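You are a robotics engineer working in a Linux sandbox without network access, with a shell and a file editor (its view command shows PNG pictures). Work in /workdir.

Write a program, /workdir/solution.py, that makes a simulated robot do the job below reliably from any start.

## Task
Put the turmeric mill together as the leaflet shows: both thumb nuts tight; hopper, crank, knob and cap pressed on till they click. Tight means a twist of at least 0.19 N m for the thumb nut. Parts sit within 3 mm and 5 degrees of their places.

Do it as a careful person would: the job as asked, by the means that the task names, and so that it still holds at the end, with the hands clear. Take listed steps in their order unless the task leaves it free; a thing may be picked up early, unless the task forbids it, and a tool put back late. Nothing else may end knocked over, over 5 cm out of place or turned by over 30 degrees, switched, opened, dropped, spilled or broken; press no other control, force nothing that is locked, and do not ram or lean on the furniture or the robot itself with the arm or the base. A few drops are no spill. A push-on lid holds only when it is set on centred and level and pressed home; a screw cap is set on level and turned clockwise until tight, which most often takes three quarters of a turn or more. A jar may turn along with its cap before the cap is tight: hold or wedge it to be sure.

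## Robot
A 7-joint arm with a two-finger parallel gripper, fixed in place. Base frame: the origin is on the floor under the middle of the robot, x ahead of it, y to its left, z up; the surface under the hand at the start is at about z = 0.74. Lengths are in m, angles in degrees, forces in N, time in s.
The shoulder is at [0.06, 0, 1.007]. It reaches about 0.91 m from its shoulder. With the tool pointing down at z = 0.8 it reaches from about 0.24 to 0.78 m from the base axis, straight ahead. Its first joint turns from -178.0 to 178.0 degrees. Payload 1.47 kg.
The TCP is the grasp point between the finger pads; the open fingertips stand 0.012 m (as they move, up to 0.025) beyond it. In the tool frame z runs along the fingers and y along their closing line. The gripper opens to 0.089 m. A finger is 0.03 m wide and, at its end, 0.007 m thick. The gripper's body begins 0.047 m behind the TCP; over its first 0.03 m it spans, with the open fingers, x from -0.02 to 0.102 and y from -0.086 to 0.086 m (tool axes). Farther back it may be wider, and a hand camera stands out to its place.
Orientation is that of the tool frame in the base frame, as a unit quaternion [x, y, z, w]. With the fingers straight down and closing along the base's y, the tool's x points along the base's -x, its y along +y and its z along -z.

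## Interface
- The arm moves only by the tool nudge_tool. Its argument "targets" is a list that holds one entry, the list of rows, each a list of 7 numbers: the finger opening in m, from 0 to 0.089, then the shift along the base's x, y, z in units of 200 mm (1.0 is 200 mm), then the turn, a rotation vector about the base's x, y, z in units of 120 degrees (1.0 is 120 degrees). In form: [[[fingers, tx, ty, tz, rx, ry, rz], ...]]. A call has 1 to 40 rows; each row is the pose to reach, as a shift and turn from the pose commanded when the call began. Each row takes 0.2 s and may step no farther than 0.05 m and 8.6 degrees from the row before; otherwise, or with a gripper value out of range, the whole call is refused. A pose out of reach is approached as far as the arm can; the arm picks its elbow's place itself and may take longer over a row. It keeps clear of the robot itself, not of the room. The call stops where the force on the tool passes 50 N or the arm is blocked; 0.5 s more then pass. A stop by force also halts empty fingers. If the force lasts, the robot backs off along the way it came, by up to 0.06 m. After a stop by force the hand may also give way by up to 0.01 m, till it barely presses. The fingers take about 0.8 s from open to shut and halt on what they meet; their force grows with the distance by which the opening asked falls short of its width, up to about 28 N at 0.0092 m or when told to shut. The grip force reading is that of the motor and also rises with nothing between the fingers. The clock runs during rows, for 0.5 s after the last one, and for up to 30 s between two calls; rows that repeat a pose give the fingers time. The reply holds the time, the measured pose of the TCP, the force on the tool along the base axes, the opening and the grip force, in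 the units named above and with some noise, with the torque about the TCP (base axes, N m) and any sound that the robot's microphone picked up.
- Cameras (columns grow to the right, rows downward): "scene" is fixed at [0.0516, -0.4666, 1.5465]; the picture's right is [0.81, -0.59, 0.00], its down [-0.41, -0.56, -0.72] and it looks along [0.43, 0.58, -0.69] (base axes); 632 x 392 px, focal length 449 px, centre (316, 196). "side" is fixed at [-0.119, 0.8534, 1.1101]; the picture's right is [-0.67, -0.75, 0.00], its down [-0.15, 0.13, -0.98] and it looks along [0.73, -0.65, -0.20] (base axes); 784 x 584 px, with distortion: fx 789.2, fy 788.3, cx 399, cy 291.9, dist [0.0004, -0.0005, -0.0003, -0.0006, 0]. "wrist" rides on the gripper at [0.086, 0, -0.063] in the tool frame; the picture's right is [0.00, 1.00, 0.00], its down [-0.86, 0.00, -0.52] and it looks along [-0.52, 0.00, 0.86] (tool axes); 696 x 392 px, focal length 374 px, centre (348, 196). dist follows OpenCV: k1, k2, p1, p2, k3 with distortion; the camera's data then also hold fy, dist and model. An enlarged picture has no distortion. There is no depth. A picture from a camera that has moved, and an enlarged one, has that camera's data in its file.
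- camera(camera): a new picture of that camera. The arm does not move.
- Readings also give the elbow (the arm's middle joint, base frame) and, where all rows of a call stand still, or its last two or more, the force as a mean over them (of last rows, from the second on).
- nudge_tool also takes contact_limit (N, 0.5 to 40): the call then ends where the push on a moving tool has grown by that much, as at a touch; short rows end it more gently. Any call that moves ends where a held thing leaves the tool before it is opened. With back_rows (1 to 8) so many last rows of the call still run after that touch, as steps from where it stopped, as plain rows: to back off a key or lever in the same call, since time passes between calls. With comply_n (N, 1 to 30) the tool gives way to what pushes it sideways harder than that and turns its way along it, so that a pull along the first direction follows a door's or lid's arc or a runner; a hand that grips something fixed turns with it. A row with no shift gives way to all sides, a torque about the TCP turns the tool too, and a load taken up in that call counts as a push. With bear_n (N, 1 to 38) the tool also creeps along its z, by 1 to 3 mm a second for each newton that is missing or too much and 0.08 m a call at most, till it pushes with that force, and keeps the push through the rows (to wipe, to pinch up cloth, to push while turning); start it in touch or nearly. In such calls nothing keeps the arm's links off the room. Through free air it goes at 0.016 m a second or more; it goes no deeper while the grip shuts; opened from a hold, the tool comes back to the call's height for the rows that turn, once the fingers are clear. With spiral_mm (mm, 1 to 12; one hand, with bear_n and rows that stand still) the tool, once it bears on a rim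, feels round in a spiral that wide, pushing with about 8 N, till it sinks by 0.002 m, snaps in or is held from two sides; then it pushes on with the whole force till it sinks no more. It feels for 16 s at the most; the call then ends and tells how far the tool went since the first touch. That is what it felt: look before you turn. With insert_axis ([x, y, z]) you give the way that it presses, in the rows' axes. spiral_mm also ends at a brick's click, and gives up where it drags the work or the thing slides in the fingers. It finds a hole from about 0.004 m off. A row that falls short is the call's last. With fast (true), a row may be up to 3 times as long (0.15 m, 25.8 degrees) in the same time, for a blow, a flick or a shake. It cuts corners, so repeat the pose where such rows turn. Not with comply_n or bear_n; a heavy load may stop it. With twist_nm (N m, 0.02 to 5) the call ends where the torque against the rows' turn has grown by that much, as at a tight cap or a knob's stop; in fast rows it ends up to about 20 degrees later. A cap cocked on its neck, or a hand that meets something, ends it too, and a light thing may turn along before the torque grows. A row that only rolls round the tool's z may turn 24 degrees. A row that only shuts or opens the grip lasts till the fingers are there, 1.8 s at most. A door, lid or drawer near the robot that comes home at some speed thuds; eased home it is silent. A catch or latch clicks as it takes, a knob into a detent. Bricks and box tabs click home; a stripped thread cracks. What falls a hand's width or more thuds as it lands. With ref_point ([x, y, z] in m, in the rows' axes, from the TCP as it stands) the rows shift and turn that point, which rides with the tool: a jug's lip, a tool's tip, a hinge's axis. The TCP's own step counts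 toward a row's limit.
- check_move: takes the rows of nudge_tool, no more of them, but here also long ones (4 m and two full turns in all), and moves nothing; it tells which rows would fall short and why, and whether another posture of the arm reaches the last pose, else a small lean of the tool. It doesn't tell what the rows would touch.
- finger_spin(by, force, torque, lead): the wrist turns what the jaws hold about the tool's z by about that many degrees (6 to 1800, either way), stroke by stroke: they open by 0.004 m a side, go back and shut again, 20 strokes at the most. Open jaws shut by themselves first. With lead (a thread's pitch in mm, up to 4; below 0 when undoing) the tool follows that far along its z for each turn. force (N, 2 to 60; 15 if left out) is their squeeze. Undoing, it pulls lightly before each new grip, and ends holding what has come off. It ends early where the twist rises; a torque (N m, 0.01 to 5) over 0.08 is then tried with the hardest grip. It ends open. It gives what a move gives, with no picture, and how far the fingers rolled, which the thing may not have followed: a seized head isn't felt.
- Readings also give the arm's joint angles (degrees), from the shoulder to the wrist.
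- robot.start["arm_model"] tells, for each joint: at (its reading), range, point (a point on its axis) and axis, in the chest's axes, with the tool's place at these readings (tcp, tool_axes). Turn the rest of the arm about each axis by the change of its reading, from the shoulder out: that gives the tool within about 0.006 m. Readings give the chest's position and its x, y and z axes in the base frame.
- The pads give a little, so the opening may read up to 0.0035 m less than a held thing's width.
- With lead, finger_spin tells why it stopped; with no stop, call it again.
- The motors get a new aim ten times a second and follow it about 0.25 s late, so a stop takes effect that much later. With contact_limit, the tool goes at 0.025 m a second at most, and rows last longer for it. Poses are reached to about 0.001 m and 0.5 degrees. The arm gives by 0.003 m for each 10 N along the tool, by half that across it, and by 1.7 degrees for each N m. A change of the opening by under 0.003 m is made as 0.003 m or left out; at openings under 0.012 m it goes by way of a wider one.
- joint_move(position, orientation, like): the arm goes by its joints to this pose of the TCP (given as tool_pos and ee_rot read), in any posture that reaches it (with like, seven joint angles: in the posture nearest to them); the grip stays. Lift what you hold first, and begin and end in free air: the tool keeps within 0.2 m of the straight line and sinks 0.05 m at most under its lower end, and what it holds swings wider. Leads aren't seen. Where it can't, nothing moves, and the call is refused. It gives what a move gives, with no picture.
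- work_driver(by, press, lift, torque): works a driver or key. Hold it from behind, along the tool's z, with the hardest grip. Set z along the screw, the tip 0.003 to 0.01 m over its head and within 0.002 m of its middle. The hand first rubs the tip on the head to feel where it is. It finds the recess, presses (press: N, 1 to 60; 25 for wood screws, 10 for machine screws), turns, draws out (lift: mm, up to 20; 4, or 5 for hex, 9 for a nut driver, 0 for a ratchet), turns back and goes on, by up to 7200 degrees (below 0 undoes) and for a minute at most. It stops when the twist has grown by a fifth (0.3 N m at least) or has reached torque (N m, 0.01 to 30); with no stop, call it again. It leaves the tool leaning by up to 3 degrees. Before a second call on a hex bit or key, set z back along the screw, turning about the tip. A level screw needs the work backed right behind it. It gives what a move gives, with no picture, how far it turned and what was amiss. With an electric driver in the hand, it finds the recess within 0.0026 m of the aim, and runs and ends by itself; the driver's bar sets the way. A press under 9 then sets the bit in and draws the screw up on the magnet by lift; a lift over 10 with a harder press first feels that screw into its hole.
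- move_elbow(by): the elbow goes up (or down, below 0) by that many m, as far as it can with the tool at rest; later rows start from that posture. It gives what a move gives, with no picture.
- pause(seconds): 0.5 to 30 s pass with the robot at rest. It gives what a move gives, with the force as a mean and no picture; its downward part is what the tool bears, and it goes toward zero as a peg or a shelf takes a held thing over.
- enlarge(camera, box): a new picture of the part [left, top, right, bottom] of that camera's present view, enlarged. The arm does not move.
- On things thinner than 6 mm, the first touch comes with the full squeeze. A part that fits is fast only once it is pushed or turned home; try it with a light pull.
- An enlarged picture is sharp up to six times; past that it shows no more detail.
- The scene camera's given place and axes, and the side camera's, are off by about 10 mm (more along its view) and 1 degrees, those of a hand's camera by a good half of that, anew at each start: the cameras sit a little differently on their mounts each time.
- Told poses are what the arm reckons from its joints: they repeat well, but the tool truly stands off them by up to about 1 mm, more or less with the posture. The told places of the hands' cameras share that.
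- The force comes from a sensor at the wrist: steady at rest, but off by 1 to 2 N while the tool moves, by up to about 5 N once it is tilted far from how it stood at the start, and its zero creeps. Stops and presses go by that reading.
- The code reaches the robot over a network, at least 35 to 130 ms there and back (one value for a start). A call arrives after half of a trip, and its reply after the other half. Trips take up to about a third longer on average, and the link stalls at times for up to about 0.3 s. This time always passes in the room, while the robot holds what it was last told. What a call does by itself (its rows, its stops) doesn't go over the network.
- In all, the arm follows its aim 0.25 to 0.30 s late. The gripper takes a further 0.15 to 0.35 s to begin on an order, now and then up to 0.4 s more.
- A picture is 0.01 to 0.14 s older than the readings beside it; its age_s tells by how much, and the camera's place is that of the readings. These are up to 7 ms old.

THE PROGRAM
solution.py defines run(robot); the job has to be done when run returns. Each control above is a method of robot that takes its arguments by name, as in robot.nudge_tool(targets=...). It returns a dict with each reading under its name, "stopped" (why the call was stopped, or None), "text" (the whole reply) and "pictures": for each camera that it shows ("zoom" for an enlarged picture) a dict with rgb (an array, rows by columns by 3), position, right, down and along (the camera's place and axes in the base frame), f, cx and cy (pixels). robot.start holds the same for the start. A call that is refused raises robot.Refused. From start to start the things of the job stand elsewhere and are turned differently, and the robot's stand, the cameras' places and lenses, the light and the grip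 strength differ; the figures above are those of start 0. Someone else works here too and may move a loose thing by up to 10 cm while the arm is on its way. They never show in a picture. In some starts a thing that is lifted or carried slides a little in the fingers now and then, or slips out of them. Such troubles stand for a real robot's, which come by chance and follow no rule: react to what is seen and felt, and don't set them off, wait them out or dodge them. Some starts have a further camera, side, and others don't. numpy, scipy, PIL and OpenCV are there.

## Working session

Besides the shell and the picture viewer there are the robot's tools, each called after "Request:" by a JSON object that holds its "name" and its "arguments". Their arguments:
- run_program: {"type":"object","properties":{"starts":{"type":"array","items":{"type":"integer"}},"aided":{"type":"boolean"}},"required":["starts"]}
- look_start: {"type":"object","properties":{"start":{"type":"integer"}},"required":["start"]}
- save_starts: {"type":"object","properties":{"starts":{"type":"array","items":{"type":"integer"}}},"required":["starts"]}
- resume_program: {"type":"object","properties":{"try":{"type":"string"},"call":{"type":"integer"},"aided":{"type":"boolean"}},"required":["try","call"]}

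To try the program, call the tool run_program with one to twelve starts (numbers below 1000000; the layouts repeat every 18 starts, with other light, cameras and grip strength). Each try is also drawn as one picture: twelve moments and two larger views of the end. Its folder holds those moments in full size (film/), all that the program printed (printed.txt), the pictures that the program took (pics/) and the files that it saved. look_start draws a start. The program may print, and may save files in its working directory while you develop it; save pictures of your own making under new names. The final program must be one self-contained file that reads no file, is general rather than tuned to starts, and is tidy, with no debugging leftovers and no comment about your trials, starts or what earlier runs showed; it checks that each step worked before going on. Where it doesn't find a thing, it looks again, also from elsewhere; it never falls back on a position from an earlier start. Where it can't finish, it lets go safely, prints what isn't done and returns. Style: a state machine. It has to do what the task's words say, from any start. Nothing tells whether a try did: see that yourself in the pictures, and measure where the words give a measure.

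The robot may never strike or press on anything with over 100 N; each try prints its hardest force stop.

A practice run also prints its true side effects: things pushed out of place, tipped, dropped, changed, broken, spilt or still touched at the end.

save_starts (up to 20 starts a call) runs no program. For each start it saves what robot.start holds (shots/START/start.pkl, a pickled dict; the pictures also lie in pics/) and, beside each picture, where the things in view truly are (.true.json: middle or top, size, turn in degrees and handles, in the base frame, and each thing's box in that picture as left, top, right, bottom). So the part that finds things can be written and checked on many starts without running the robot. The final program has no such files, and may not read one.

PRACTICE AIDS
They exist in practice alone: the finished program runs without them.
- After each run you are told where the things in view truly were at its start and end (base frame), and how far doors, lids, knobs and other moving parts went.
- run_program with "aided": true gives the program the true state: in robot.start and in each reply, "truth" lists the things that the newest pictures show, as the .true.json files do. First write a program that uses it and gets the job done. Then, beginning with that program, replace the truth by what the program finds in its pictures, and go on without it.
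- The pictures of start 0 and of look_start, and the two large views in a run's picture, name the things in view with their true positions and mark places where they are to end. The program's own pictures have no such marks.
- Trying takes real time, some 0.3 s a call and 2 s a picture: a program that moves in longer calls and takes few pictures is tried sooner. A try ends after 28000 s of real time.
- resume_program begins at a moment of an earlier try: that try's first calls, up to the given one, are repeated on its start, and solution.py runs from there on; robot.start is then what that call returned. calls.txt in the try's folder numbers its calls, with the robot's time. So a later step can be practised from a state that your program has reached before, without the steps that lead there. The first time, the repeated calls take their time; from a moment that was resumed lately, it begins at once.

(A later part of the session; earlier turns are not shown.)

```bash
cd /workdir && d=$(ls -d runs/*_start0 | tail -1); cat $d/log.txt | cut -c1-200
```

```text
above 6.2 aim [0. 0. 5.] pose [-0.15  0.    5.48] [ 0.09  0.13 -0.1 ] F [0.  0.1 0.2] [-0.02 -0.01  0.  ] None
[  8.1  19.8  -0.6  97.7   0.4  62.6 -82.6]
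k0 d3 8.2 aim [ 0.  0. -3.] pose [-0.45 -0.2   0.08] [ 0.09 -0.03 -0.02] F [-2.1 -0.2  4.9] [-0.02  0.03  0.  ] None
k0 d6 9.7 aim [ 0.  0. -6.] pose [-0.45 -0.2   0.08] [ 0.09 -0.03 -0.02] F [-4.7 -0.5  9.6] [-0.03  0.07  0.02] None
k0 d9 11.1 aim [ 0.  0. -9.] pose [-0.55 -0.2   0.08] [ 0.17 -0.11 -0.02] F [-7.1 -0.7 13.9] [-0.06  0.14  0.01] None
k0 d12 12.6 aim [  0.   0. -12.] pose [-0.55 -0.2   0.08] [ 0.09 -0.19  0.06] F [-9.8 -1.  18.4] [-0.07  0.18  0.  ] None
off 14.6 aim [0. 0. 5.] pose [0.15 0.   4.68] [ 0.09  0.13 -0.1 ] F [ 0.  -0.1 -0.1] [ 0.01 -0.01  0.  ] None
k0.4 d3 16.6 aim [-1.19 -0.16 -3.  ] pose [-0.75  0.1  -0.02] [ 0.09 -0.03 -0.1 ] F [-2.   0.3  5.1] [-0.09 -0.02  0.  ] None
k0.4 d6 18.1 aim [-2.38 -0.32 -6.  ] pose [-0.85  0.1  -0.02] [ 0.25 -0.36 -0.1 ] F [-1.7  0.2  8.2] [-0.05 -0.05  0.  ] None
k0.4 d9 19.5 aim [-3.57 -0.47 -9.  ] pose [-1.05  0.1  -0.02] [ 0.17 -0.6   0.06] F [-0.9  0.3 11.6] [-0.05 -0.09 -0.01] None
k0.4 d12 21.0 aim [ -4.76  -0.63 -12.  ] pose [-1.15  0.1  -0.02] [ 0.17 -0.92  0.06] F [ 0.8  0.5 14.7] [-0.03 -0.12  0.  ] None
off 23.0 aim [0. 0. 5.] pose [-0.05 -0.5   5.18] [ 0.17  0.05 -0.1 ] F [-0.3  0.3  0. ] [-0.05 -0.05  0.  ] None
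k0.8 d3 25.1 aim [-2.38 -0.32 -3.  ] pose [-1.65 -0.1   0.08] [ 0.17 -0.11  0.06] F [-0.9  0.9  4.6] [ 0.01 -0.02  0.  ] None
k0.8 d6 26.5 aim [-4.76 -0.63 -6.  ] pose [-1.85 -0.1   0.08] [ 0.17 -0.6   0.06] F [1.8 0.9 7.2] [-0.05 -0.09  0.  ] None
k0.8 d9 28.0 aim [-7.14 -0.95 -9.  ] pose [-2.75 -0.1   0.08] [ 0.25 -1.    0.06] F [4.9 1.8 9.8] [ 0.   -0.19  0.01] None
k0.8 d12 29.5 aim [ -9.52  -1.26 -12.  ] pose [-3.35 -0.5  -0.32] [ 0.33 -1.41  0.06] F [ 6.2  1.3 12.9] [-0.01 -0.21  0.01] None
off 31.5 aim [0. 0. 5.] pose [-0.05 -0.2   4.68] [ 0.09  0.13 -0.02] F [-0.2  0.3 -0.1] [-0.05 -0.03  0.  ] None
bear 35.8 aim [-0.55 -0.3  -0.12] pose [-0.55 -0.3  -0.12] [ 0.17 -0.27  0.06] F [-16.   -1.6  29.9] [-0.11  0.31  0.  ] None
off 37.2 aim [ 0.65  0.1  40.88] pose [ 0.65  0.1  40.88] [-0.32  0.21  0.06] F [-0.3  0.3  0.1] [-0.04 -0.04  0.  ] None
above 44.1 aim [0. 0. 5.] pose [-0.15  0.    4.88] [ 0.25 -0.03  0.23] F [-0.2  0.2  0.1] [-0.03 -0.03 -0.01] None
[ 18.3  24.   -1.2  91.7   0.8  64.3 106.7]
k0 d3 46.1 aim [ 0.  0. -3.] pose [ 0.15 -0.1  -0.12] [ 0.17 -0.11  0.22] F [-2.1 -0.1  4.7] [-0.1   0.04  0.  ] None
k0 d6 47.6 aim [ 0.  0. -6.] pose [ 0.15 -0.1  -0.12] [ 0.17 -0.27  0.14] F [-4.4 -1.   9. ] [-0.09  0.09  0.01] None
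k0 d9 49.0 aim [ 0.  0. -9.] pose [ 0.15 -0.1  -0.12] [ 0.25 -0.19  0.14] F [-6.6 -1.8 13.7] [-0.09  0.16  0.  ] None
k0 d12 50.5 aim [  0.   0. -12.] pose [ 0.15 -0.1  -0.12] [ 0.25 -0.35  0.14] F [-9.  -2.3 17.8] [-0.13  0.21  0.  ] None
off 52.5 aim [0. 0. 5.] pose [-0.35 -0.2   4.68] [ 0.25 -0.03  0.14] F [ 0.1  0.1 -0.1] [-0.01  0.01 -0.01] None
k0.4 d3 54.6 aim [-1.15 -0.36 -3.  ] pose [-0.55 -0.1   0.08] [ 0.25 -0.19  0.23] F [-0.2  1.1  4.5] [-0.04 -0.02  0.  ] None
k0.4 d6 56.0 aim [-2.29 -0.71 -6.  ] pose [-0.65 -0.1   0.08] [ 0.33 -0.44  0.14] F [-1.1  0.1  8.4] [-0.07 -0.03  0.  ] None
k0.4 d9 57.5 aim [-3.44 -1.07 -9.  ] pose [-0.75 -0.2   0.08] [ 0.41 -0.68  0.14] F [ 0.2  0.5 11.7] [-0.09 -0.02  0.01] None
k0.4 d12 58.9 aim [ -4.58  -1.43 -12.  ] pose [-0.85 -0.2   0.08] [ 0.49 -0.92  0.23] F [-0.3  0.9 15.3] [-0.07 -0.03  0.  ] None
off 61.0 aim [0. 0. 5.] pose [ 0.15 -0.3   5.08] [ 0.25 -0.03  0.23] F [-0.4  0.1 -0.2] [-0.01 -0.05  0.  ] None
k0.8 d3 63.0 aim [-2.29 -0.71 -3.  ] pose [-1.45 -0.8  -0.02] [ 0.17 -0.11  0.22] F [-2.3 -0.5  5. ] [ 0.   -0.03  0.  ] None
k0.8 d6 64.5 aim [-4.58 -1.43 -6.  ] pose [-1.75 -0.9  -0.02] [ 0.41 -0.68  0.23] F [2.1 0.7 7.1] [-0.04 -0.08 -0.01] None
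k0.8 d9 65.9 aim [-6.87 -2.14 -9.  ] pose [-2.15 -1.2  -0.02] [ 0.49 -1.08  0.23] F [ 3.9  1.3 10. ] [ 0.06 -0.2   0.  ] None
k0.8 d12 67.4 aim [ -9.16  -2.86 -12.  ] pose [-3.15 -1.4  -0.02] [ 0.74 -1.49  0.06] F [ 6.1  1.9 12.1] [ 0.05 -0.26  0.01] None
off 69.4 aim [0. 0. 5.] pose [0.15 0.3  5.38] [ 0.25 -0.03  0.14] F [-0.2  0.   0. ] [ 0.02 -0.03  0.  ] None
bear 73.7 aim [ 0.35  0.2  -0.12] pose [ 0.35  0.2  -0.12] [ 0.41 -0.52  0.23] F [-15.   -4.2  29.7] [-0.16  0.33 -0.01] None
off 75.2 aim [-0.25 -0.4  39.88] pose [-0.25 -0.4  39.88] [-0.32  0.7  -0.26] F [-0.5  0.2  0. ] [-0.02 -0.07  0.  ] None
```

```bash
cd /workdir && ls -la . dev && wc -l dev/*.py
```

```text
.:
total 76
drwxr-xr-x  7 agent agent  4096 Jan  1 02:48 .
drwxr-xr-x 22 root  root   4096 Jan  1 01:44 ..
drwxr-xr-x  3 agent agent  4096 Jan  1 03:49 dev
drwxr-xr-x  2 agent agent  4096 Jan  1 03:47 pics
drwxr-xr-x 26 agent agent  4096 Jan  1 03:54 runs
drwxr-xr-x 20 agent agent  4096 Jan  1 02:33 shots
-rw-r--r--  1 agent agent 44913 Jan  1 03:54 solution.py
drwxr-xr-x  3 agent agent  4096 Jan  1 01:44 start0

dev:
total 192
drwxr-xr-x 3 agent agent  4096 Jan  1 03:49 .
drwxr-xr-x 7 agent agent  4096 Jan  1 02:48 ..
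drwxr-xr-x 2 agent agent  4096 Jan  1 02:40 __pycache__
-rw-r--r-- 1 agent agent   234 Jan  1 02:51 build.py
-rw-r--r-- 1 agent agent  1607 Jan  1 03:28 fake.py
-rw-r--r-- 1 agent agent   437 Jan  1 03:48 fix0.pkl
-rw-r--r-- 1 agent agent   437 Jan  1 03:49 fix1.pkl
-rw-r--r-- 1 agent agent   437 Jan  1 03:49 fix12.pkl
-rw-r--r-- 1 agent agent   437 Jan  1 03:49 fix15.pkl
-rw-r--r-- 1 agent agent   437 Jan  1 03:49 fix2.pkl
-rw-r--r-- 1 agent agent   437 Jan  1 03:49 fix3.pkl
-rw-r--r-- 1 agent agent   437 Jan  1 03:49 fix4.pkl
-rw-r--r-- 1 agent agent   437 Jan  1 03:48 fix6.pkl
-rw-r--r-- 1 agent agent   437 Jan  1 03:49 fix7.pkl
-rw-r--r-- 1 agent agent   437 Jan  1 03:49 fix9.pkl
-rw-r--r-- 1 agent agent  2270 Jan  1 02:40 lib0.py
-rw-r--r-- 1 agent agent  1690 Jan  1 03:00 m_mill.py
-rw-r--r-- 1 agent agent  3291 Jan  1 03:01 m_parts.py
-rw-r--r-- 1 agent agent  4779 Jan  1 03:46 meas.py
-rw-r--r-- 1 agent agent   658 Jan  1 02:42 mont.py
-rw-r--r-- 1 agent agent   278 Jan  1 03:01 mount0.pkl
-rw-r--r-- 1 agent agent  1742 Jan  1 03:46 mounts.pkl
-rw-r--r-- 1 agent agent  2686 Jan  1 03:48 p0_head.py
-rw-r--r-- 1 agent agent  6265 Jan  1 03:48 p1_shapes.py
-rw-r--r-- 1 agent agent  5399 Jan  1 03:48 p2_parts.py
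-rw-r--r-- 1 agent agent 15150 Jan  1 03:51 p3_vision.py
-rw-r--r-- 1 agent agent  7926 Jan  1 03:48 p4_arm.py
-rw-r--r-- 1 agent agent  5686 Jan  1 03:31 p5_plan.py
-rw-r--r-- 1 agent agent  1312 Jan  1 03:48 t_find.py
-rw-r--r-- 1 agent agent  1379 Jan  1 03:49 t_parts.py
-rw-r--r-- 1 agent agent  5851 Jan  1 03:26 x_e1.py
-rw-r--r-- 1 agent agent 11300 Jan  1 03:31 x_e2.py
-rw-r--r-- 1 agent agent   702 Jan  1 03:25 x_lib.py
-rw-r--r-- 1 agent agent   816 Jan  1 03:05 x_survey.py
-rw-r--r-- 1 agent agent  1099 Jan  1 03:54 x_t.py
-rw-r--r-- 1 agent agent  1855 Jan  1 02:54 x_views.py
-rw-r--r-- 1 agent agent  1658 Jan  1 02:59 x_views2.py
    5 dev/build.py
   25 dev/fake.py
   39 dev/lib0.py
   20 dev/m_mill.py
   34 dev/m_parts.py
   76 dev/meas.py
   13 dev/mont.py
   99 dev/p0_head.py
  144 dev/p1_shapes.py
  114 dev/p2_parts.py
  290 dev/p3_vision.py
  181 dev/p4_arm.py
  146 dev/p5_plan.py
   20 dev/t_find.py
   21 dev/t_parts.py
   76 dev/x_e1.py
  147 dev/x_e2.py
   13 dev/x_lib.py
   12 dev/x_survey.py
   15 dev/x_t.py
   35 dev/x_views.py
   24 dev/x_views2.py
 1549 total
```

```bash
cd /workdir && cat dev/p0_head.py dev/p1_shapes.py
```

```text
"""Puts the turmeric mill together as its leaflet shows.

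The hand camera does the seeing: drawn shapes are fitted to the edges in its pictures.
A state machine takes the parts in the leaflet's order: find, pick, fit, check.
"""
import copy
import math
from dataclasses import dataclass
from functools import cached_property, lru_cache

import cv2
import numpy as np
from scipy.spatial.distance import cdist
from scipy.spatial.transform import Rotation

MM = 0.001
TABLE_Z = 0.74
UP = np.array([0.0, 0.0, 1.0])


# ---------------------------------------------------------------- geometry

def unit(v):
    return v / (np.linalg.norm(v, axis=-1, keepdims=True) + 1e-12)


def wrap(angle, period=360.0):
    return (angle + period / 2) % period - period / 2


def turn(vector):
    """The rotation matrix of a rotation vector in degrees."""
    return Rotation.from_rotvec(np.asarray(vector, float), degrees=True).as_matrix()


def turn_vector(matrix):
    return Rotation.from_matrix(matrix).as_rotvec(degrees=True)


def heading(v):
    return math.degrees(math.atan2(v[1], v[0]))


def level(angle):
    """The level unit vector with this heading."""
    return np.array([math.cos(math.radians(angle)), math.sin(math.radians(angle)), 0.0])


def angle_between(a, b):
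    return math.degrees(math.atan2(np.linalg.norm(np.cross(a, b)), np.dot(a, b)))


class Pose:
    """A place p and an attitude R."""

    def __init__(self, p=(0, 0, 0), R=None):
        self.p = np.array(p, float)
        self.R = np.eye(3) if R is None else np.array(R, float)

    def __matmul__(self, other):
        return Pose(self.p + self.R @ other.p, self.R @ other.R)

    def inverse(self):
        return Pose(-self.R.T @ self.p, self.R.T)

    def outer(self, points):
        return np.asarray(points) @ self.R.T + self.p

    def inner(self, points):
        return (np.asarray(points) - self.p) @ self.R

    def shifted(self, by):
        return Pose(self.p + by, self.R)

    def turned(self, vector, about=None):
        about = self.p if about is None else about
        R = turn(vector)
        return Pose(about + R @ (self.p - about), R @ self.R)

    def towards(self, other, share):
        step = turn_vector(other.R @ self.R.T)
        return Pose(self.p + share * (other.p - self.p), turn(share * step) @ self.R)

    def gap(self, other):
        """Distance and angle to another pose."""
        return np.linalg.norm(other.p - self.p), np.linalg.norm(turn_vector(other.R @ self.R.T))

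    @property
    def axis(self):
        return self.R[:, 2]

    @property
    def yaw(self):
        return heading(self.R[:, 0])


def upright(p, yaw=0.0):
    return Pose(p, turn([0, 0, yaw]))


# ---------------------------------------------------------------- shapes (given in mm)

class Turned:
    """A round piece: (z, radius) pairs from the bottom up. A cut takes material away."""

    def __init__(self, profile, at=(0, 0), cut=False):
        self.z, self.r = np.array(profile, float).T * MM
        self.at, self.cut = np.array([*at, 0.0]) * MM, cut
        self.low = self.at + [-self.r.max(), -self.r.max(), self.z[0]]
        self.high = self.at + [self.r.max(), self.r.max(), self.z[-1]]

    def depth(self, P):
        z = P[..., 2]
        side = np.interp(z, self.z, self.r) - np.hypot(P[..., 0] - self.at[0], P[..., 1] - self.at[1])
        return np.minimum(side, np.minimum(z - self.z[0], self.z[-1] - z))

    def ring(self, z, r, step):
        a = np.linspace(0, 2 * np.pi, max(10, int(2 * np.pi * r / step)), endpoint=False)
        out = np.c_[np.cos(a), np.sin(a), 0 * a]
        return self.at + z * UP + r * out, np.cross(UP, out)

    def hull(self, step):
        between = np.arange(self.z[0] + 2 * step, self.z[-1] - step, 2 * step)
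        rings = [*zip(self.z, self.r), *zip(between, np.interp(between, self.z, self.r))]
        return np.vstack([self.ring(z, r, step)[0] for z, r in rings])

    def edges(self, eye, step):
        for z, r in zip(self.z, self.r):
            yield self.ring(z, r, step)
        if self.cut:
            return
        e = eye - self.at
        for z0, r0, z1, r1 in zip(self.z, self.r, self.z[1:], self.r[1:]):
            if z1 - z0 < 1.2 * MM:
                continue
            cosine = (r0 + (r1 - r0) / (z1 - z0) * (e[2] - z0)) / (math.hypot(e[0], e[1]) + 1e-9)
            if abs(cosine) < 1:
                for side in (-1, 1):
                    out = level(heading(e) + side * math.degrees(math.acos(cosine)))
                    yield line_points(self.at + z0 * UP + r0 * out, self.at + z1 * UP + r1 * out, step)


class Prism:
    """A convex outline, its corners anticlockwise, drawn up from z0 to z1."""

    def __init__(self, corners, z0, z1, cut=False):
        self.corners = np.c_[np.array(corners, float) * MM, np.zeros(len(corners))]
        self.z0, self.z1, self.cut = z0 * MM, z1 * MM, cut
        self.normals = unit(np.cross(np.roll(self.corners, -1, 0) - self.corners, UP))
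        self.offsets = (self.normals * self.corners).sum(1)
        self.low, self.high = self.corners.min(0) + self.z0 * UP, self.corners.max(0) + self.z1 * UP

    def depth(self, P):
        depth = np.minimum(P[..., 2] - self.z0, self.z1 - P[..., 2])
        for normal, offset in zip(self.normals, self.offsets):
            depth = np.minimum(depth, offset - P[..., 0] * normal[0] - P[..., 1] * normal[1])
        return depth

    def hull(self, step):
        return np.vstack([points for points, _ in self.edges(None, step)])

    def edges(self, eye, step):
        for a, b in zip(self.corners, np.roll(self.corners, -1, 0)):
            yield line_points(a + self.z0 * UP, b + self.z0 * UP, step)
            yield line_points(a + self.z1 * UP, b + self.z1 * UP, step)
            yield line_points(a + self.z0 * UP, a + self.z1 * UP, step)


def line_points(a, b, step):
    count = max(1, round(np.linalg.norm(b - a) / step))
    share = (np.arange(count)[:, None] + 0.5) / count
    return a + share * (b - a), np.tile(unit(b - a), (count, 1))


def box(x0, x1, y0, y1, z0, z1, cut=False):
    return Prism([(x0, y0), (x1, y0), (x1, y1), (x0, y1)], z0, z1, cut)


def hexagon(flats, z0, z1, cut=False):
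    return Prism([flats / math.sqrt(3) * level(30 + 60 * k)[:2] for k in range(6)], z0, z1, cut)


def bore(radius, z0, z1, at=(0, 0)):
    return Turned([(z0, radius), (z1, radius)], at, cut=True)


class Shape:
    """A solid made of pieces."""

    def __init__(self, *pieces):
        self.pieces = pieces
        self.low = np.min([piece.low for piece in pieces], 0)
        self.high = np.max([piece.high for piece in pieces], 0)
        self.middle = (self.low + self.high) / 2
        self.size = float((self.high - self.low).max())
        self.lumps = [piece.hull(4 * MM) for piece in pieces if not piece.cut]
        self.hull = np.vstack(self.lumps)

    def contains(self, P, margin):
        """Which points lie deeper in the material than margin (or near it, if that is negative)."""
        P = np.asarray(P)
        found = np.zeros(P.shape[:-1], bool)
        near = ((P > self.low + min(margin, 0)) & (P < self.high - min(margin, 0))).all(-1)
        Q = P[near]
        inside = np.zeros(len(Q), bool)
        for piece in self.pieces:
            if not piece.cut:
                inside |= piece.depth(Q) > margin
        for piece in self.pieces:
            if piece.cut:
                inside &= piece.depth(Q) < -margin
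        found[near] = inside
        return found

    def hides(self, P, eye):
        """Which points the solid hides from the eye."""
        rays = unit(eye - P)
        with np.errstate(divide="ignore", invalid="ignore"):
            ends = np.stack([(self.low - P) / rays, (self.high - P) / rays])
        first = np.maximum(np.nanmax(ends.min(0), 1), 0.3 * MM)
        last = np.nanmin(ends.max(0), 1)
        through = np.flatnonzero(last > first)
        share = np.linspace(0, 1, 48) ** 1.6
        along = first[through, None] + (last - first)[through, None] * share
        hidden = np.zeros(len(P), bool)
        hidden[through] = self.contains(P[through, None] + along[..., None] * rays[through, None], 0.1 * MM).any(1)
        return hidden

    def edges(self, eye, step):
        """Points on the edges that the eye sees, and the edges' directions."""
        parts = [edge for piece in self.pieces for edge in piece.edges(eye, step)]
        P, T = np.vstack([p for p, _ in parts]), np.vstack([t for _, t in parts])
        seen = ~self.hides(P, eye)
        return P[seen], T[seen]

    @lru_cache(maxsize=None)
    def sketch(self, bearing, slant):
        """A few of the edge points that are seen from this direction."""
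        way = math.sin(math.radians(slant)) * level(bearing) + math.cos(math.radians(slant)) * UP
        P, T = self.edges(self.middle + 0.35 * way, self.size / 16)
        chosen = np.linspace(0, len(P) - 1, min(len(P), 90)).astype(int)
        return P[chosen], T[chosen]
```

```bash
cd /workdir && cat dev/p2_parts.py
```

```text
# ---------------------------------------------------------------- the mill and its parts
# The mill's axes, as the leaflet's reader sees it: x to the right, y to the back, z up from the table.

POST_X = 50


def mill_shape():
    pieces = [box(-68.6, 68.6, -47.4, 47.4, 0.8, 9.8), box(-31, 31, 31.4, 36, 9.8, 21.8),
              Turned([(53.9, 27), (80, 27), (80, 24.5), (87.1, 24.5), (88, 23.6)]),
              hexagon(37, 62, 87.2, cut=True), hexagon(39, 87.9, 88, cut=True),
              bore(5.35, 66.3, 66.4), bore(7.35, 66.3, 66.4)]
    for side in (-1, 1):
        pieces += [Turned([(9.8, 8), (133.6, 8), (133.6, 3), (157, 3), (158, 2)], (side * POST_X, 0)),
                   box(side * 28.8 - 2.1, side * 28.8 + 2.1, -39.5, 31.4, 9.8, 17.3),
                   box(side * 34.5 - 8.5, side * 34.5 + 8.5, -6.8, 6.8, 57, 72.9)]
        pieces += [Turned([(9.8, 4.1), (10.6, 4.1)], (side * 59.2, y)) for y in (-37.1, 37.1)]
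    return Shape(*pieces)


def tube(profile, radius):
    return Shape(Turned(profile), bore(radius, profile[0][0], profile[-1][0]))


MILL = mill_shape()
HOLDER = Shape(box(-34, 34, -34, 34, 0, 4), box(-21.5, 21.5, -21.5, 21.5, 4, 29.3), bore(6, 4, 29.3))
LEAFLET_PLAN = Shape(box(98, 179.5, -0.01, 0, 24.5, 79.4))
LEAFLET = Shape(box(-211, 211, 0, 2, 0, 297), box(-202, 202, -0.01, 0, 7.5, 93), *LEAFLET_PLAN.pieces)
LEAFLET_STANCE = Pose([0, 0, 2 * MM], turn([-30, 0, 0]))
SHAPES = {
    "ring burr": Shape(hexagon(36, 0, 34), bore(13.4, 0, 34)),
    "scoop": Shape(box(-25.5, 25.5, -30.6, 30.6, 0.4, 33.6), box(-21.6, 21.6, -26.7, 26.7, 5, 33.6, cut=True),
                   box(-6.7, 6.7, -71.5, -30.6, 13.3, 26)),
    "spindle": Shape(Turned([(0, 4), (1, 5), (119.5, 5), (119.5, 3.5), (128, 3.5), (129, 2.5)])),
    "spacer": tube([(0.3, 8), (11.7, 8)], 5.35),
    "cone burr": tube([(0, 12.2), (16, 8), (27, 8)], 5.35),
    "auger": Shape(Turned([(0, 7.9), (20, 7.9)]), Turned([(3, 10.5), (16.5, 10.5)]), bore(5.8, 0, 20)),
    "hopper": Shape(Turned([(0, 28), (16.5, 28), (35, 37), (43.7, 37)]),
                    Turned([(0, 24.9), (16.5, 24.9), (33, 34.1), (43.7, 34.1)], cut=True)),
    "bridge": Shape(box(-61.9, 61.9, -12.9, 12.9, 0.2, 9.7), bore(8.25, 0.2, 9.7),
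                    bore(3.35, 0.2, 9.7, (-POST_X, 0)), bore(3.35, 0.2, 9.7, (POST_X, 0))),
    "bush": tube([(0, 7.8), (9, 7.8), (9, 11.5), (17.9, 11.5)], 5.35),
    "thumb nut": tube([(0, 7.5), (5, 7.5), (5, 12.7), (13.8, 12.7)], 3.45),
    "fineness ring": tube([(0.3, 17.6), (10.2, 17.6), (11, 17)], 5.5),
    "crank": Shape(Turned([(0.2, 11), (11.7, 11)]), box(9, 73.9, -6.9, 6.9, 0.6, 7.6), bore(5.3, 0.2, 11.7),
                   Turned([(7.6, 4), (23.2, 4), (24.2, 3)], (66, 0))),
    "cap": Shape(Turned([(0, 9), (12, 9), (14.6, 7.7)])),
    "knob": Shape(Turned([(0, 9), (15.3, 9), (21, 13), (30.2, 13), (35, 10.3), (38, 5.5)]), bore(4.7, 0, 15)),
}



@dataclass(frozen=True)
class Hold:
    """Where the jaws take a part (mm): about this point, reaching dip below it, turned by a multiple of step."""
    point: tuple
    width: float
    dip: float
    spin: float = 0
    step: float = 15


HOLDS = {
    "ring burr": [Hold((0, 0, 29), 36, 7, 90, 60)],
    "scoop": [Hold((0, -54, 20), 14, 8, 90, 180), Hold((0, 0, 24), 51, 10, 90, 180)],
    "spindle": [Hold((0, 0, 100), 10, 14)],
    "spacer": [Hold((0, 0, 6), 16, 4)],
    "cone burr": [Hold((0, 0, 22), 16, 5)],
    "auger": [Hold((0, 0, 10), 21, 7)],
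    "hopper": [Hold((0, 0, 39), 74, 5)],
    "bridge": [Hold((0, 0, 5), 25.8, 3, 0, 180)],
    "bush": [Hold((0, 0, 13.5), 23, 3)],
    "thumb nut": [Hold((0, 0, 9.5), 25.4, 4)],
    "fineness ring": [Hold((0, 0, 5.5), 35.2, 3.5)],
    "crank": [Hold((0, 0, 6), 22, 4, 0, 180)],
    "cap": [Hold((0, 0, 7), 18, 4)],
    "knob": [Hold((0, 0, 26), 26, 9)],
}
COLOURS = {"ring burr": "dark", "scoop": "wood", "spindle": "steel", "spacer": "brass", "cone burr": "dark",
           "auger": "orange", "hopper": "brass", "bridge": "green", "bush": "brass", "thumb nut": "dark",
           "fineness ring": "steel", "crank": "dark", "cap": "red", "knob": "wood"}
PERIODS = {"ring burr": 60, "bridge": 180, "scoop": 360, "crank": 360}


@dataclass(frozen=True)
class Job:
    """One part of the leaflet. Heights are those of the part's foot over the table, in mm."""
    name: str
    seat: tuple
    entry: float
    release: float
    mate: str = "mill"
    yaws: tuple = (0, 180)
    leans: tuple = (0, 10, 20)
    press: float = None


JOBS = [
    Job("ring burr", (0, 0, 62), 88, 67, yaws=(30, 150, 210, 330)),
    Job("scoop", (0, 0.5, 10), 10, 10, yaws=(270,), leans=(15, 25)),
    Job("spindle", (0, 0, 56), 96, 56),
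    Job("spacer", (0, 0, 66.5), 185, 120, "spindle"),
    Job("cone burr", (0, 0, 78.5), 185, 105, "spindle"),
    Job("auger", (0, 0, 105.5), 185, 119, "spindle"),
    Job("hopper", (0, 0, 80), 185, 88, press=64),
    Job("bridge", (0, 0, 134), 185, 134),
    Job("bush", (0, 0, 135), 185, 135, "spindle"),
    Job("thumb nut", (-POST_X, 0, 144), 158, 144, leans=(0,)),
    Job("thumb nut", (POST_X, 0, 144), 158, 144, leans=(0,)),
    Job("fineness ring", (0, 0, 153), 185, 153, "spindle"),
    Job("crank", (0, 0, 164), 185, 164, "spindle", yaws=(180, 0), press=12),
    Job("cap", (0, 0, 176), 185, 176, "spindle", press=0),
    Job("knob", (66, 0, 172), 188, 172, "crank", yaws=(90, 135, 180, 225, 270), leans=(0, -45, -35), press=0),
]
```

```bash
cd /workdir && cat dev/p3_vision.py
```

```text
# ---------------------------------------------------------------- seeing

WIDE_OPEN = 0.089
TOLD_CAMERA = Pose([0.0862, 0, -0.0632], turn([0, -31.13, 0]) @ turn([0, 0, 90]))


class View:
    """A picture with its camera. The camera's x is right, its y down, its z ahead."""

    def __init__(self, picture, mount, opening=WIDE_OPEN):
        axes = np.array([picture["right"], picture["down"], picture["along"]]).T
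        self.told = Pose(picture["position"], Rotation.from_matrix(axes).as_matrix())
        self.mount = mount
        self.f, self.centre = picture["f"], np.array([picture["cx"], picture["cy"]]) - 0.5
        self.rgb = np.ascontiguousarray(picture["rgb"])
        self.extent = np.array(self.rgb.shape[1::-1])
        self.tones = cv2.GaussianBlur(np.log(self.rgb.astype(np.float32) + 20), (0, 0), 0.8)
        self.tool = self.told @ TOLD_CAMERA.inverse()
        self.opening = opening

    @property
    def camera(self):
        return self.told @ self.mount

    def project(self, P, camera=None):
        Q = (camera or self.camera).inner(P)
        return self.centre + self.f * Q[..., :2] / np.maximum(Q[..., 2:], 1e-3)

    def rays(self, pixels):
        Q = (np.asarray(pixels, float) - self.centre) / self.f
        return np.concatenate([Q, np.ones_like(Q[..., :1])], -1) @ self.camera.R.T

    def at_height(self, pixels, z):
        rays, eye = self.rays(pixels), self.camera.p
        return eye + rays * (z - eye[2]) / np.minimum(rays[..., 2:], -1e-3)

    def pixel_size(self, point):
        return max(self.camera.inner(point)[2], 0.02) / self.f

    def shows(self, pixels, margin=2):
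        return ((pixels > margin) & (pixels < self.extent - 1 - margin)).all(-1)

    def sample(self, image, pixels):
        pixels = np.asarray(pixels, np.float32)
        flat = pixels.reshape(len(pixels), -1, 2)
        values = cv2.remap(image, flat, None, cv2.INTER_LINEAR, borderMode=cv2.BORDER_REPLICATE)
        return values.reshape(pixels.shape[:-1] + image.shape[2:])

    def silhouette(self, shape, pose):
        mask = np.zeros(self.extent[::-1], np.uint8)
        for lump in shape.lumps:
            points = pose.outer(lump)
            pixels = self.project(points[self.camera.inner(points)[:, 2] > 0.02])
            if len(pixels) > 2:
                cv2.fillConvexPoly(mask, cv2.convexHull(np.int32(pixels * 8)), 1, shift=3)
        return mask


class Outline:
    """The edges of a shape that one view should show."""

    NOISE = 0.012
    CLEAR = 0.03

    def __init__(self, view, shape, pose, screens=(), count=60):
        self.view = view
        eye = view.camera.p
        self.pixel = view.pixel_size(pose.outer(shape.middle))
        P, T = shape.edges(pose.inner(eye), max(shape.size / count, 2.5 * self.pixel))
        self.total = len(P)
        seen = view.shows(view.project(pose.outer(P)), 3)
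        for screen, place in screens:
            seen &= ~screen.hides(place.inner(pose.outer(P)), place.inner(eye))
        self.P, self.T = P[seen], T[seen]

    def pixels(self, pose):
        """Where the edge points fall, and the directions across the edges."""
        pixels = self.view.project(pose.outer(self.P))
        along = unit(self.view.project(pose.outer(self.P + 0.1 * MM * self.T)) - pixels)
        return pixels, along[:, ::-1] * [-1, 1]

    def match(self, pose, reach):
        """The likeliest edge within reach pixels of each point: its offset, normal and strength."""
        pixels, across = self.pixels(pose)
        span = int(reach) + 1
        line = pixels[:, None] + np.arange(-span - 2, span + 3)[:, None] * across[:, None]
        beside = across[:, None, ::-1] * [-1, 1]
        tones = sum(self.view.sample(self.view.tones, line + k * beside) for k in (-1.5, 0, 1.5)) / 3
        slope = np.linalg.norm(tones[:, 2:] - tones[:, :-2], axis=2) / 2
        steps = np.arange(-span, span + 1)
        left, mid, right = slope[:, :-2], slope[:, 1:-1], slope[:, 2:]
        strength = np.where((mid > left) & (mid >= right), np.clip(mid - self.NOISE, 0, None), 0)
        strength = strength / (strength + self.CLEAR)
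        best = (strength * np.exp(-2 * (steps / reach) ** 2)).argmax(1)
        pick = np.arange(len(best)), best
        bend = np.minimum(left[pick] - 2 * mid[pick] + right[pick], -1e-9)
        return steps[best] + np.clip(0.5 * (left[pick] - right[pick]) / bend, -0.5, 0.5), across, strength[pick]

    def equations(self, pose, pivot, reach):
        """How far (mm) each point is from its edge, and how shifting and turning the shape or the camera acts on that."""
        reach = max(reach * MM / self.pixel, 2.0)
        offset, across, strength = self.match(pose, reach)
        X, camera = pose.outer(self.P), self.view.camera
        Q = camera.inner(X)
        pull = np.c_[across, -(across * Q[:, :2]).sum(1) / Q[:, 2]]
        push = pull @ camera.R.T
        degree = math.radians(1) / MM
        J = np.c_[push, np.cross(X - pivot, push) * degree, -pull, -np.cross(Q, pull) * degree]
        size = Q[:, 2] / self.view.f / MM
        return J, offset * size, strength / (0.4 + size) ** 2, reach * size / 2.5

    def support(self, pose):
        """For each point, how plainly the picture has an edge there (0 to 1)."""
        reach = max(0.7 * MM / self.pixel, 2.0)
        offset, _, strength = self.match(pose, reach)
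        return np.minimum(1.5 * strength, 1) * np.exp(-3 * (offset / reach) ** 2)


def fit(views, shape, pose, slack, reaches=(3, 2, 1.2, 0.7, 0.5), screens=(), pivot=None, axes=None, mount=None):
    """Draws a shape onto the edges in the views. Returns its pose and the share of its edges that is seen.

    slack tells how far it may be off: three shifts (mm) and three turns (degrees) along the axes.
    A given mount is the camera's, and is put right as well.
    """
    pivot = shape.middle if pivot is None else pivot
    axes = np.eye(3) if axes is None else axes
    slack = np.r_[slack, (10, 10, 10, 1, 1, 1) if mount else np.zeros(6)]
    ways = np.kron(np.diag([1, 1, 0, 0]), axes) + np.kron(np.diag([0, 0, 1, 1]), np.eye(3))
    ways = (ways * slack)[:, slack > 0]
    gone = np.zeros(ways.shape[1])
    drawn_at = None
    for reach in reaches:
        if drawn_at is None or mount or np.any(np.array(pose.gap(drawn_at)) > (0.8 * MM, 2)):
            outlines = [Outline(view, shape, pose, screens) for view in views]
            outlines, drawn_at = [outline for outline in outlines if len(outline.P) > 5], pose
        if not outlines:
            return pose, 0.0
        rows = [outline.equations(pose, pose.outer(pivot), reach) for outline in outlines]
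        J, miss, weight, scale = (np.concatenate(column) for column in zip(*rows))
        J, x = J @ ways, np.zeros(len(gone))
        for _ in range(5):
            w = weight / (1 + ((J @ x - miss) / scale) ** 2) ** 2
            x = np.linalg.solve(J.T @ (w[:, None] * J) + np.eye(len(x)), J.T @ (w * miss) - gone)
        gone += x
        step = ways @ x
        pose = pose.turned(step[3:6], pose.outer(pivot)).shifted(step[:3] * MM)
        if mount:
            mount.p, mount.R = mount.outer(step[6:9] * MM), mount.R @ turn(step[9:])
    return pose, float(np.concatenate([outline.support(pose) for outline in outlines]).mean())


# A hue is the pair log(red / green), log(blue / green), less the table's: its angle, spread and least size.
HUES = {"red": (-3, 22, 0.45), "orange": (-45, 16, 0.55), "wood": (-56, 14, 0.24),
        "brass": (-75, 12, 0.33), "green": (196, 25, 0.18)}


def shades(view):
    return cv2.GaussianBlur(np.log(view.rgb.astype(np.float32) + 8), (0, 0), 0.8)


def ramp(value, none, full):
    return np.clip((value - none) / (full - none), 0, 1)


def blurred(image, sigma):
    return cv2.GaussianBlur(image, (0, 0), sigma)


def widened(mask, radius):
    return cv2.dilate(mask, cv2.getStructuringElement(cv2.MORPH_ELLIPSE, (2 * int(radius) + 1,) * 2))


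class Finder:
    """Searches one view for shapes that rest on the table: by colour first, then by their edges."""

    GRID = 36

    def __init__(self, view, table_shade, table_z, screens=()):
        self.view, self.table_z = view, table_z
        self.screens = [(finger_shape(view.opening), view.tool), *screens]
        self.pixel = view.pixel_size(view.at_height(view.centre, table_z))
        self.free = np.ones(view.extent[::-1], np.float32)
        for shape, pose in self.screens:
            self.free[widened(view.silhouette(shape, pose), 1 + 2 * MM / self.pixel) > 0] = 0
        red, green, blue = cv2.split(shades(view) - table_shade.astype(np.float32))
        self.strength, self.hue = cv2.cartToPolar(red - green, blue - green, angleInDegrees=True)
        light = (red + green + blue) / 3
        self.contrast = light - self.surroundings(np.where(self.free > 0, light, 0))

    def surroundings(self, image):
        """The median over a hand's width about each pixel."""
        small = cv2.resize(image, None, fx=self.pixel / 0.005, fy=self.pixel / 0.005, interpolation=cv2.INTER_AREA)
        small = cv2.medianBlur(np.uint8(np.clip(small * 64 + 160, 0, 255)), 21)
        return cv2.resize((np.float32(small) - 160) / 64, image.shape[::-1])

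    @lru_cache(maxsize=16)
    def colour(self, name):
        """For each pixel, how well it suits a colour (0 to 1)."""
        if name in HUES:
            angle, spread, least = HUES[name]
            suits = np.exp(-0.5 * (wrap(self.hue - angle) / spread) ** 4) * ramp(self.strength, 0.75 * least, 1.15 * least)
        elif name == "dark":
            suits = ramp(self.strength, 0.24, 0.14) * ramp(self.contrast, -0.3, -0.6)
        else:
            detail = np.abs(self.contrast - blurred(self.contrast, 2 * MM / self.pixel))
            suits = ramp(self.strength, 0.26, 0.16) * ramp(blurred(detail, 3 * MM / self.pixel), 0.012, 0.05)
            suits *= ramp(self.contrast, -1.0, -0.7)
        return np.float32(suits * self.free)

    def seeds(self, colour, size):
        """Pixels about which a thing of this colour and size may lie."""
        amount = blurred(self.colour(colour), size / 6 / self.pixel)
        span = 2 * int(size / 2.5 / self.pixel) + 1
        rows, columns = np.nonzero((amount == cv2.dilate(amount, np.ones((span, span)))) & (amount > 0.15))
        seeds = []
        for k in np.argsort(-amount[rows, columns]):
            pixel = np.array([columns[k], rows[k]], float)
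            if all(np.abs(pixel - other).max() > span / 2 for other in seeds):
                seeds.append(pixel)
        return seeds

    def patch(self, pixel, size, colour):
        """A coarse view about a pixel, with the edge strength in eight directions and the colour."""
        view, half = self.view, int(1.4 * self.GRID)
        scale = min(1.0, self.GRID * view.pixel_size(view.at_height(pixel, self.table_z)) / size)
        patch = copy.copy(view)
        patch.f, patch.centre = view.f * scale, (view.centre - pixel) * scale + half
        patch.extent = np.array([2 * half + 1] * 2)
        span = round(patch.extent[0] / scale)
        corner = np.array([[1, 0, (span - 1) / 2 - pixel[0]], [0, 1, (span - 1) / 2 - pixel[1]]])
        tones, colour, free = (cv2.resize(cv2.warpAffine(layer, corner, (span, span)), tuple(patch.extent),
                                          interpolation=cv2.INTER_AREA)
                               for layer in (view.tones, self.colour(colour), self.free))
        gx, gy = (cv2.Sobel(tones, -1, *way, scale=1 / 8) for way in ((1, 0), (0, 1)))
        slopes = np.array([np.linalg.norm(gx * way[0] + gy * way[1], axis=2) for way in map(level, np.arange(8) * 22.5)])
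        slopes = np.clip(slopes - np.roll(slopes, 4, 0) - Outline.NOISE, 0, None) * (cv2.erode(free, None) > 0.9)
        edges = np.array([blurred(cv2.dilate(layer / (layer + 0.05), None), 0.8) for layer in np.float32(slopes)])
        return patch, edges, colour

    def slide(self, patch, edges, colour, shape, pose, reach):
        """Slides a shape over a patch. Returns the best score and the pose that has it."""
        middle = pose.outer(shape.middle)
        way = pose.inner(patch.camera.p) - shape.middle
        P, T = shape.sketch(15 * round(heading(way) / 15), 10 * round(angle_between(way, UP) / 10))
        pixels = patch.project(pose.outer(P))
        along = patch.project(pose.outer(P + MM * T)) - pixels
        layer = np.round(np.arctan2(along[:, 0], -along[:, 1]) / np.pi * 8).astype(int) % 8
        column, row = np.clip(np.round(pixels).astype(int) - reach, 0, patch.extent - 2 * reach - 1).T
        windows = np.lib.stride_tricks.sliding_window_view(edges, (2 * reach + 1,) * 2, (1, 2))
        inside = patch.silhouette(shape, pose)[reach:-reach, reach:-reach]
        rim = widened(inside, 4) - widened(inside, 1)
        kernel = np.float32(inside / max(inside.sum(), 1) - 0.7 * rim / max(rim.sum(), 1))
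        score = windows[layer, row, column].mean(0) * (0.2 + cv2.matchTemplate(colour, kernel, cv2.TM_CCORR))
        best = np.array(np.unravel_index(score.argmax(), score.shape))[::-1] - reach
        return score.max(), pose.shifted(patch.at_height(patch.project(middle) + best, middle[2]) - middle)

    def suit(self, shape, pose, colour):
        """How well the colour fills a shape's silhouette and ends at its rim."""
        inside = self.view.silhouette(shape, pose)
        gap = 1 + 1.5 * MM / self.pixel
        rim = widened(inside, 3 * gap) - widened(inside, gap)
        shares = [(self.colour(colour) * mask).sum() / max((self.free * mask).sum(), 1) for mask in (inside, rim)]
        return float(ramp(shares[0], 0, 0.6) * (1 - 0.7 * shares[1]))

    def search(self, shape, colour, stance, yaws, within):
        """Yields (score, pose) for each place where the shape may stand in its stance."""
        height = self.table_z + stance.outer(shape.middle)[2]
        for seed in self.seeds(colour, shape.size):
            spot = self.view.at_height(seed, height)
            if not within(spot):
                continue
            patch = self.patch(seed, shape.size, colour)
            poses = [upright([0, 0, self.table_z], yaw) @ stance for yaw in yaws]
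            poses = [pose.shifted(spot - pose.outer(shape.middle)) for pose in poses]
            tries = sorted((self.slide(*patch, shape, pose, self.GRID // 2) for pose in poses), key=lambda t: -t[0])
            tries = [self.slide(*patch, shape, pose, 4) for _, pose in tries[:6]]
            score, pose = max(tries, key=lambda t: t[0])
            if score > 0.12:
                yield self.judge(shape, colour, pose, len(yaws) > 1)

    def judge(self, shape, colour, pose, turns):
        """Fits a shape that is roughly in place. Returns its score and pose."""
        reach = max(shape.size / self.GRID * 1.5, 2.5 * self.pixel) / MM
        pose, support = fit([self.view], shape, pose, (5, 5, 0, 0, 0, 10 * turns),
                            reach * np.array([1, 0.7, 0.4, 0.2]), self.screens)
        outline = Outline(self.view, shape, pose, self.screens)
        seen = min(1.0, 1.25 * len(outline.P) / outline.total)
        return support * seen * self.suit(shape, pose, colour), pose
```

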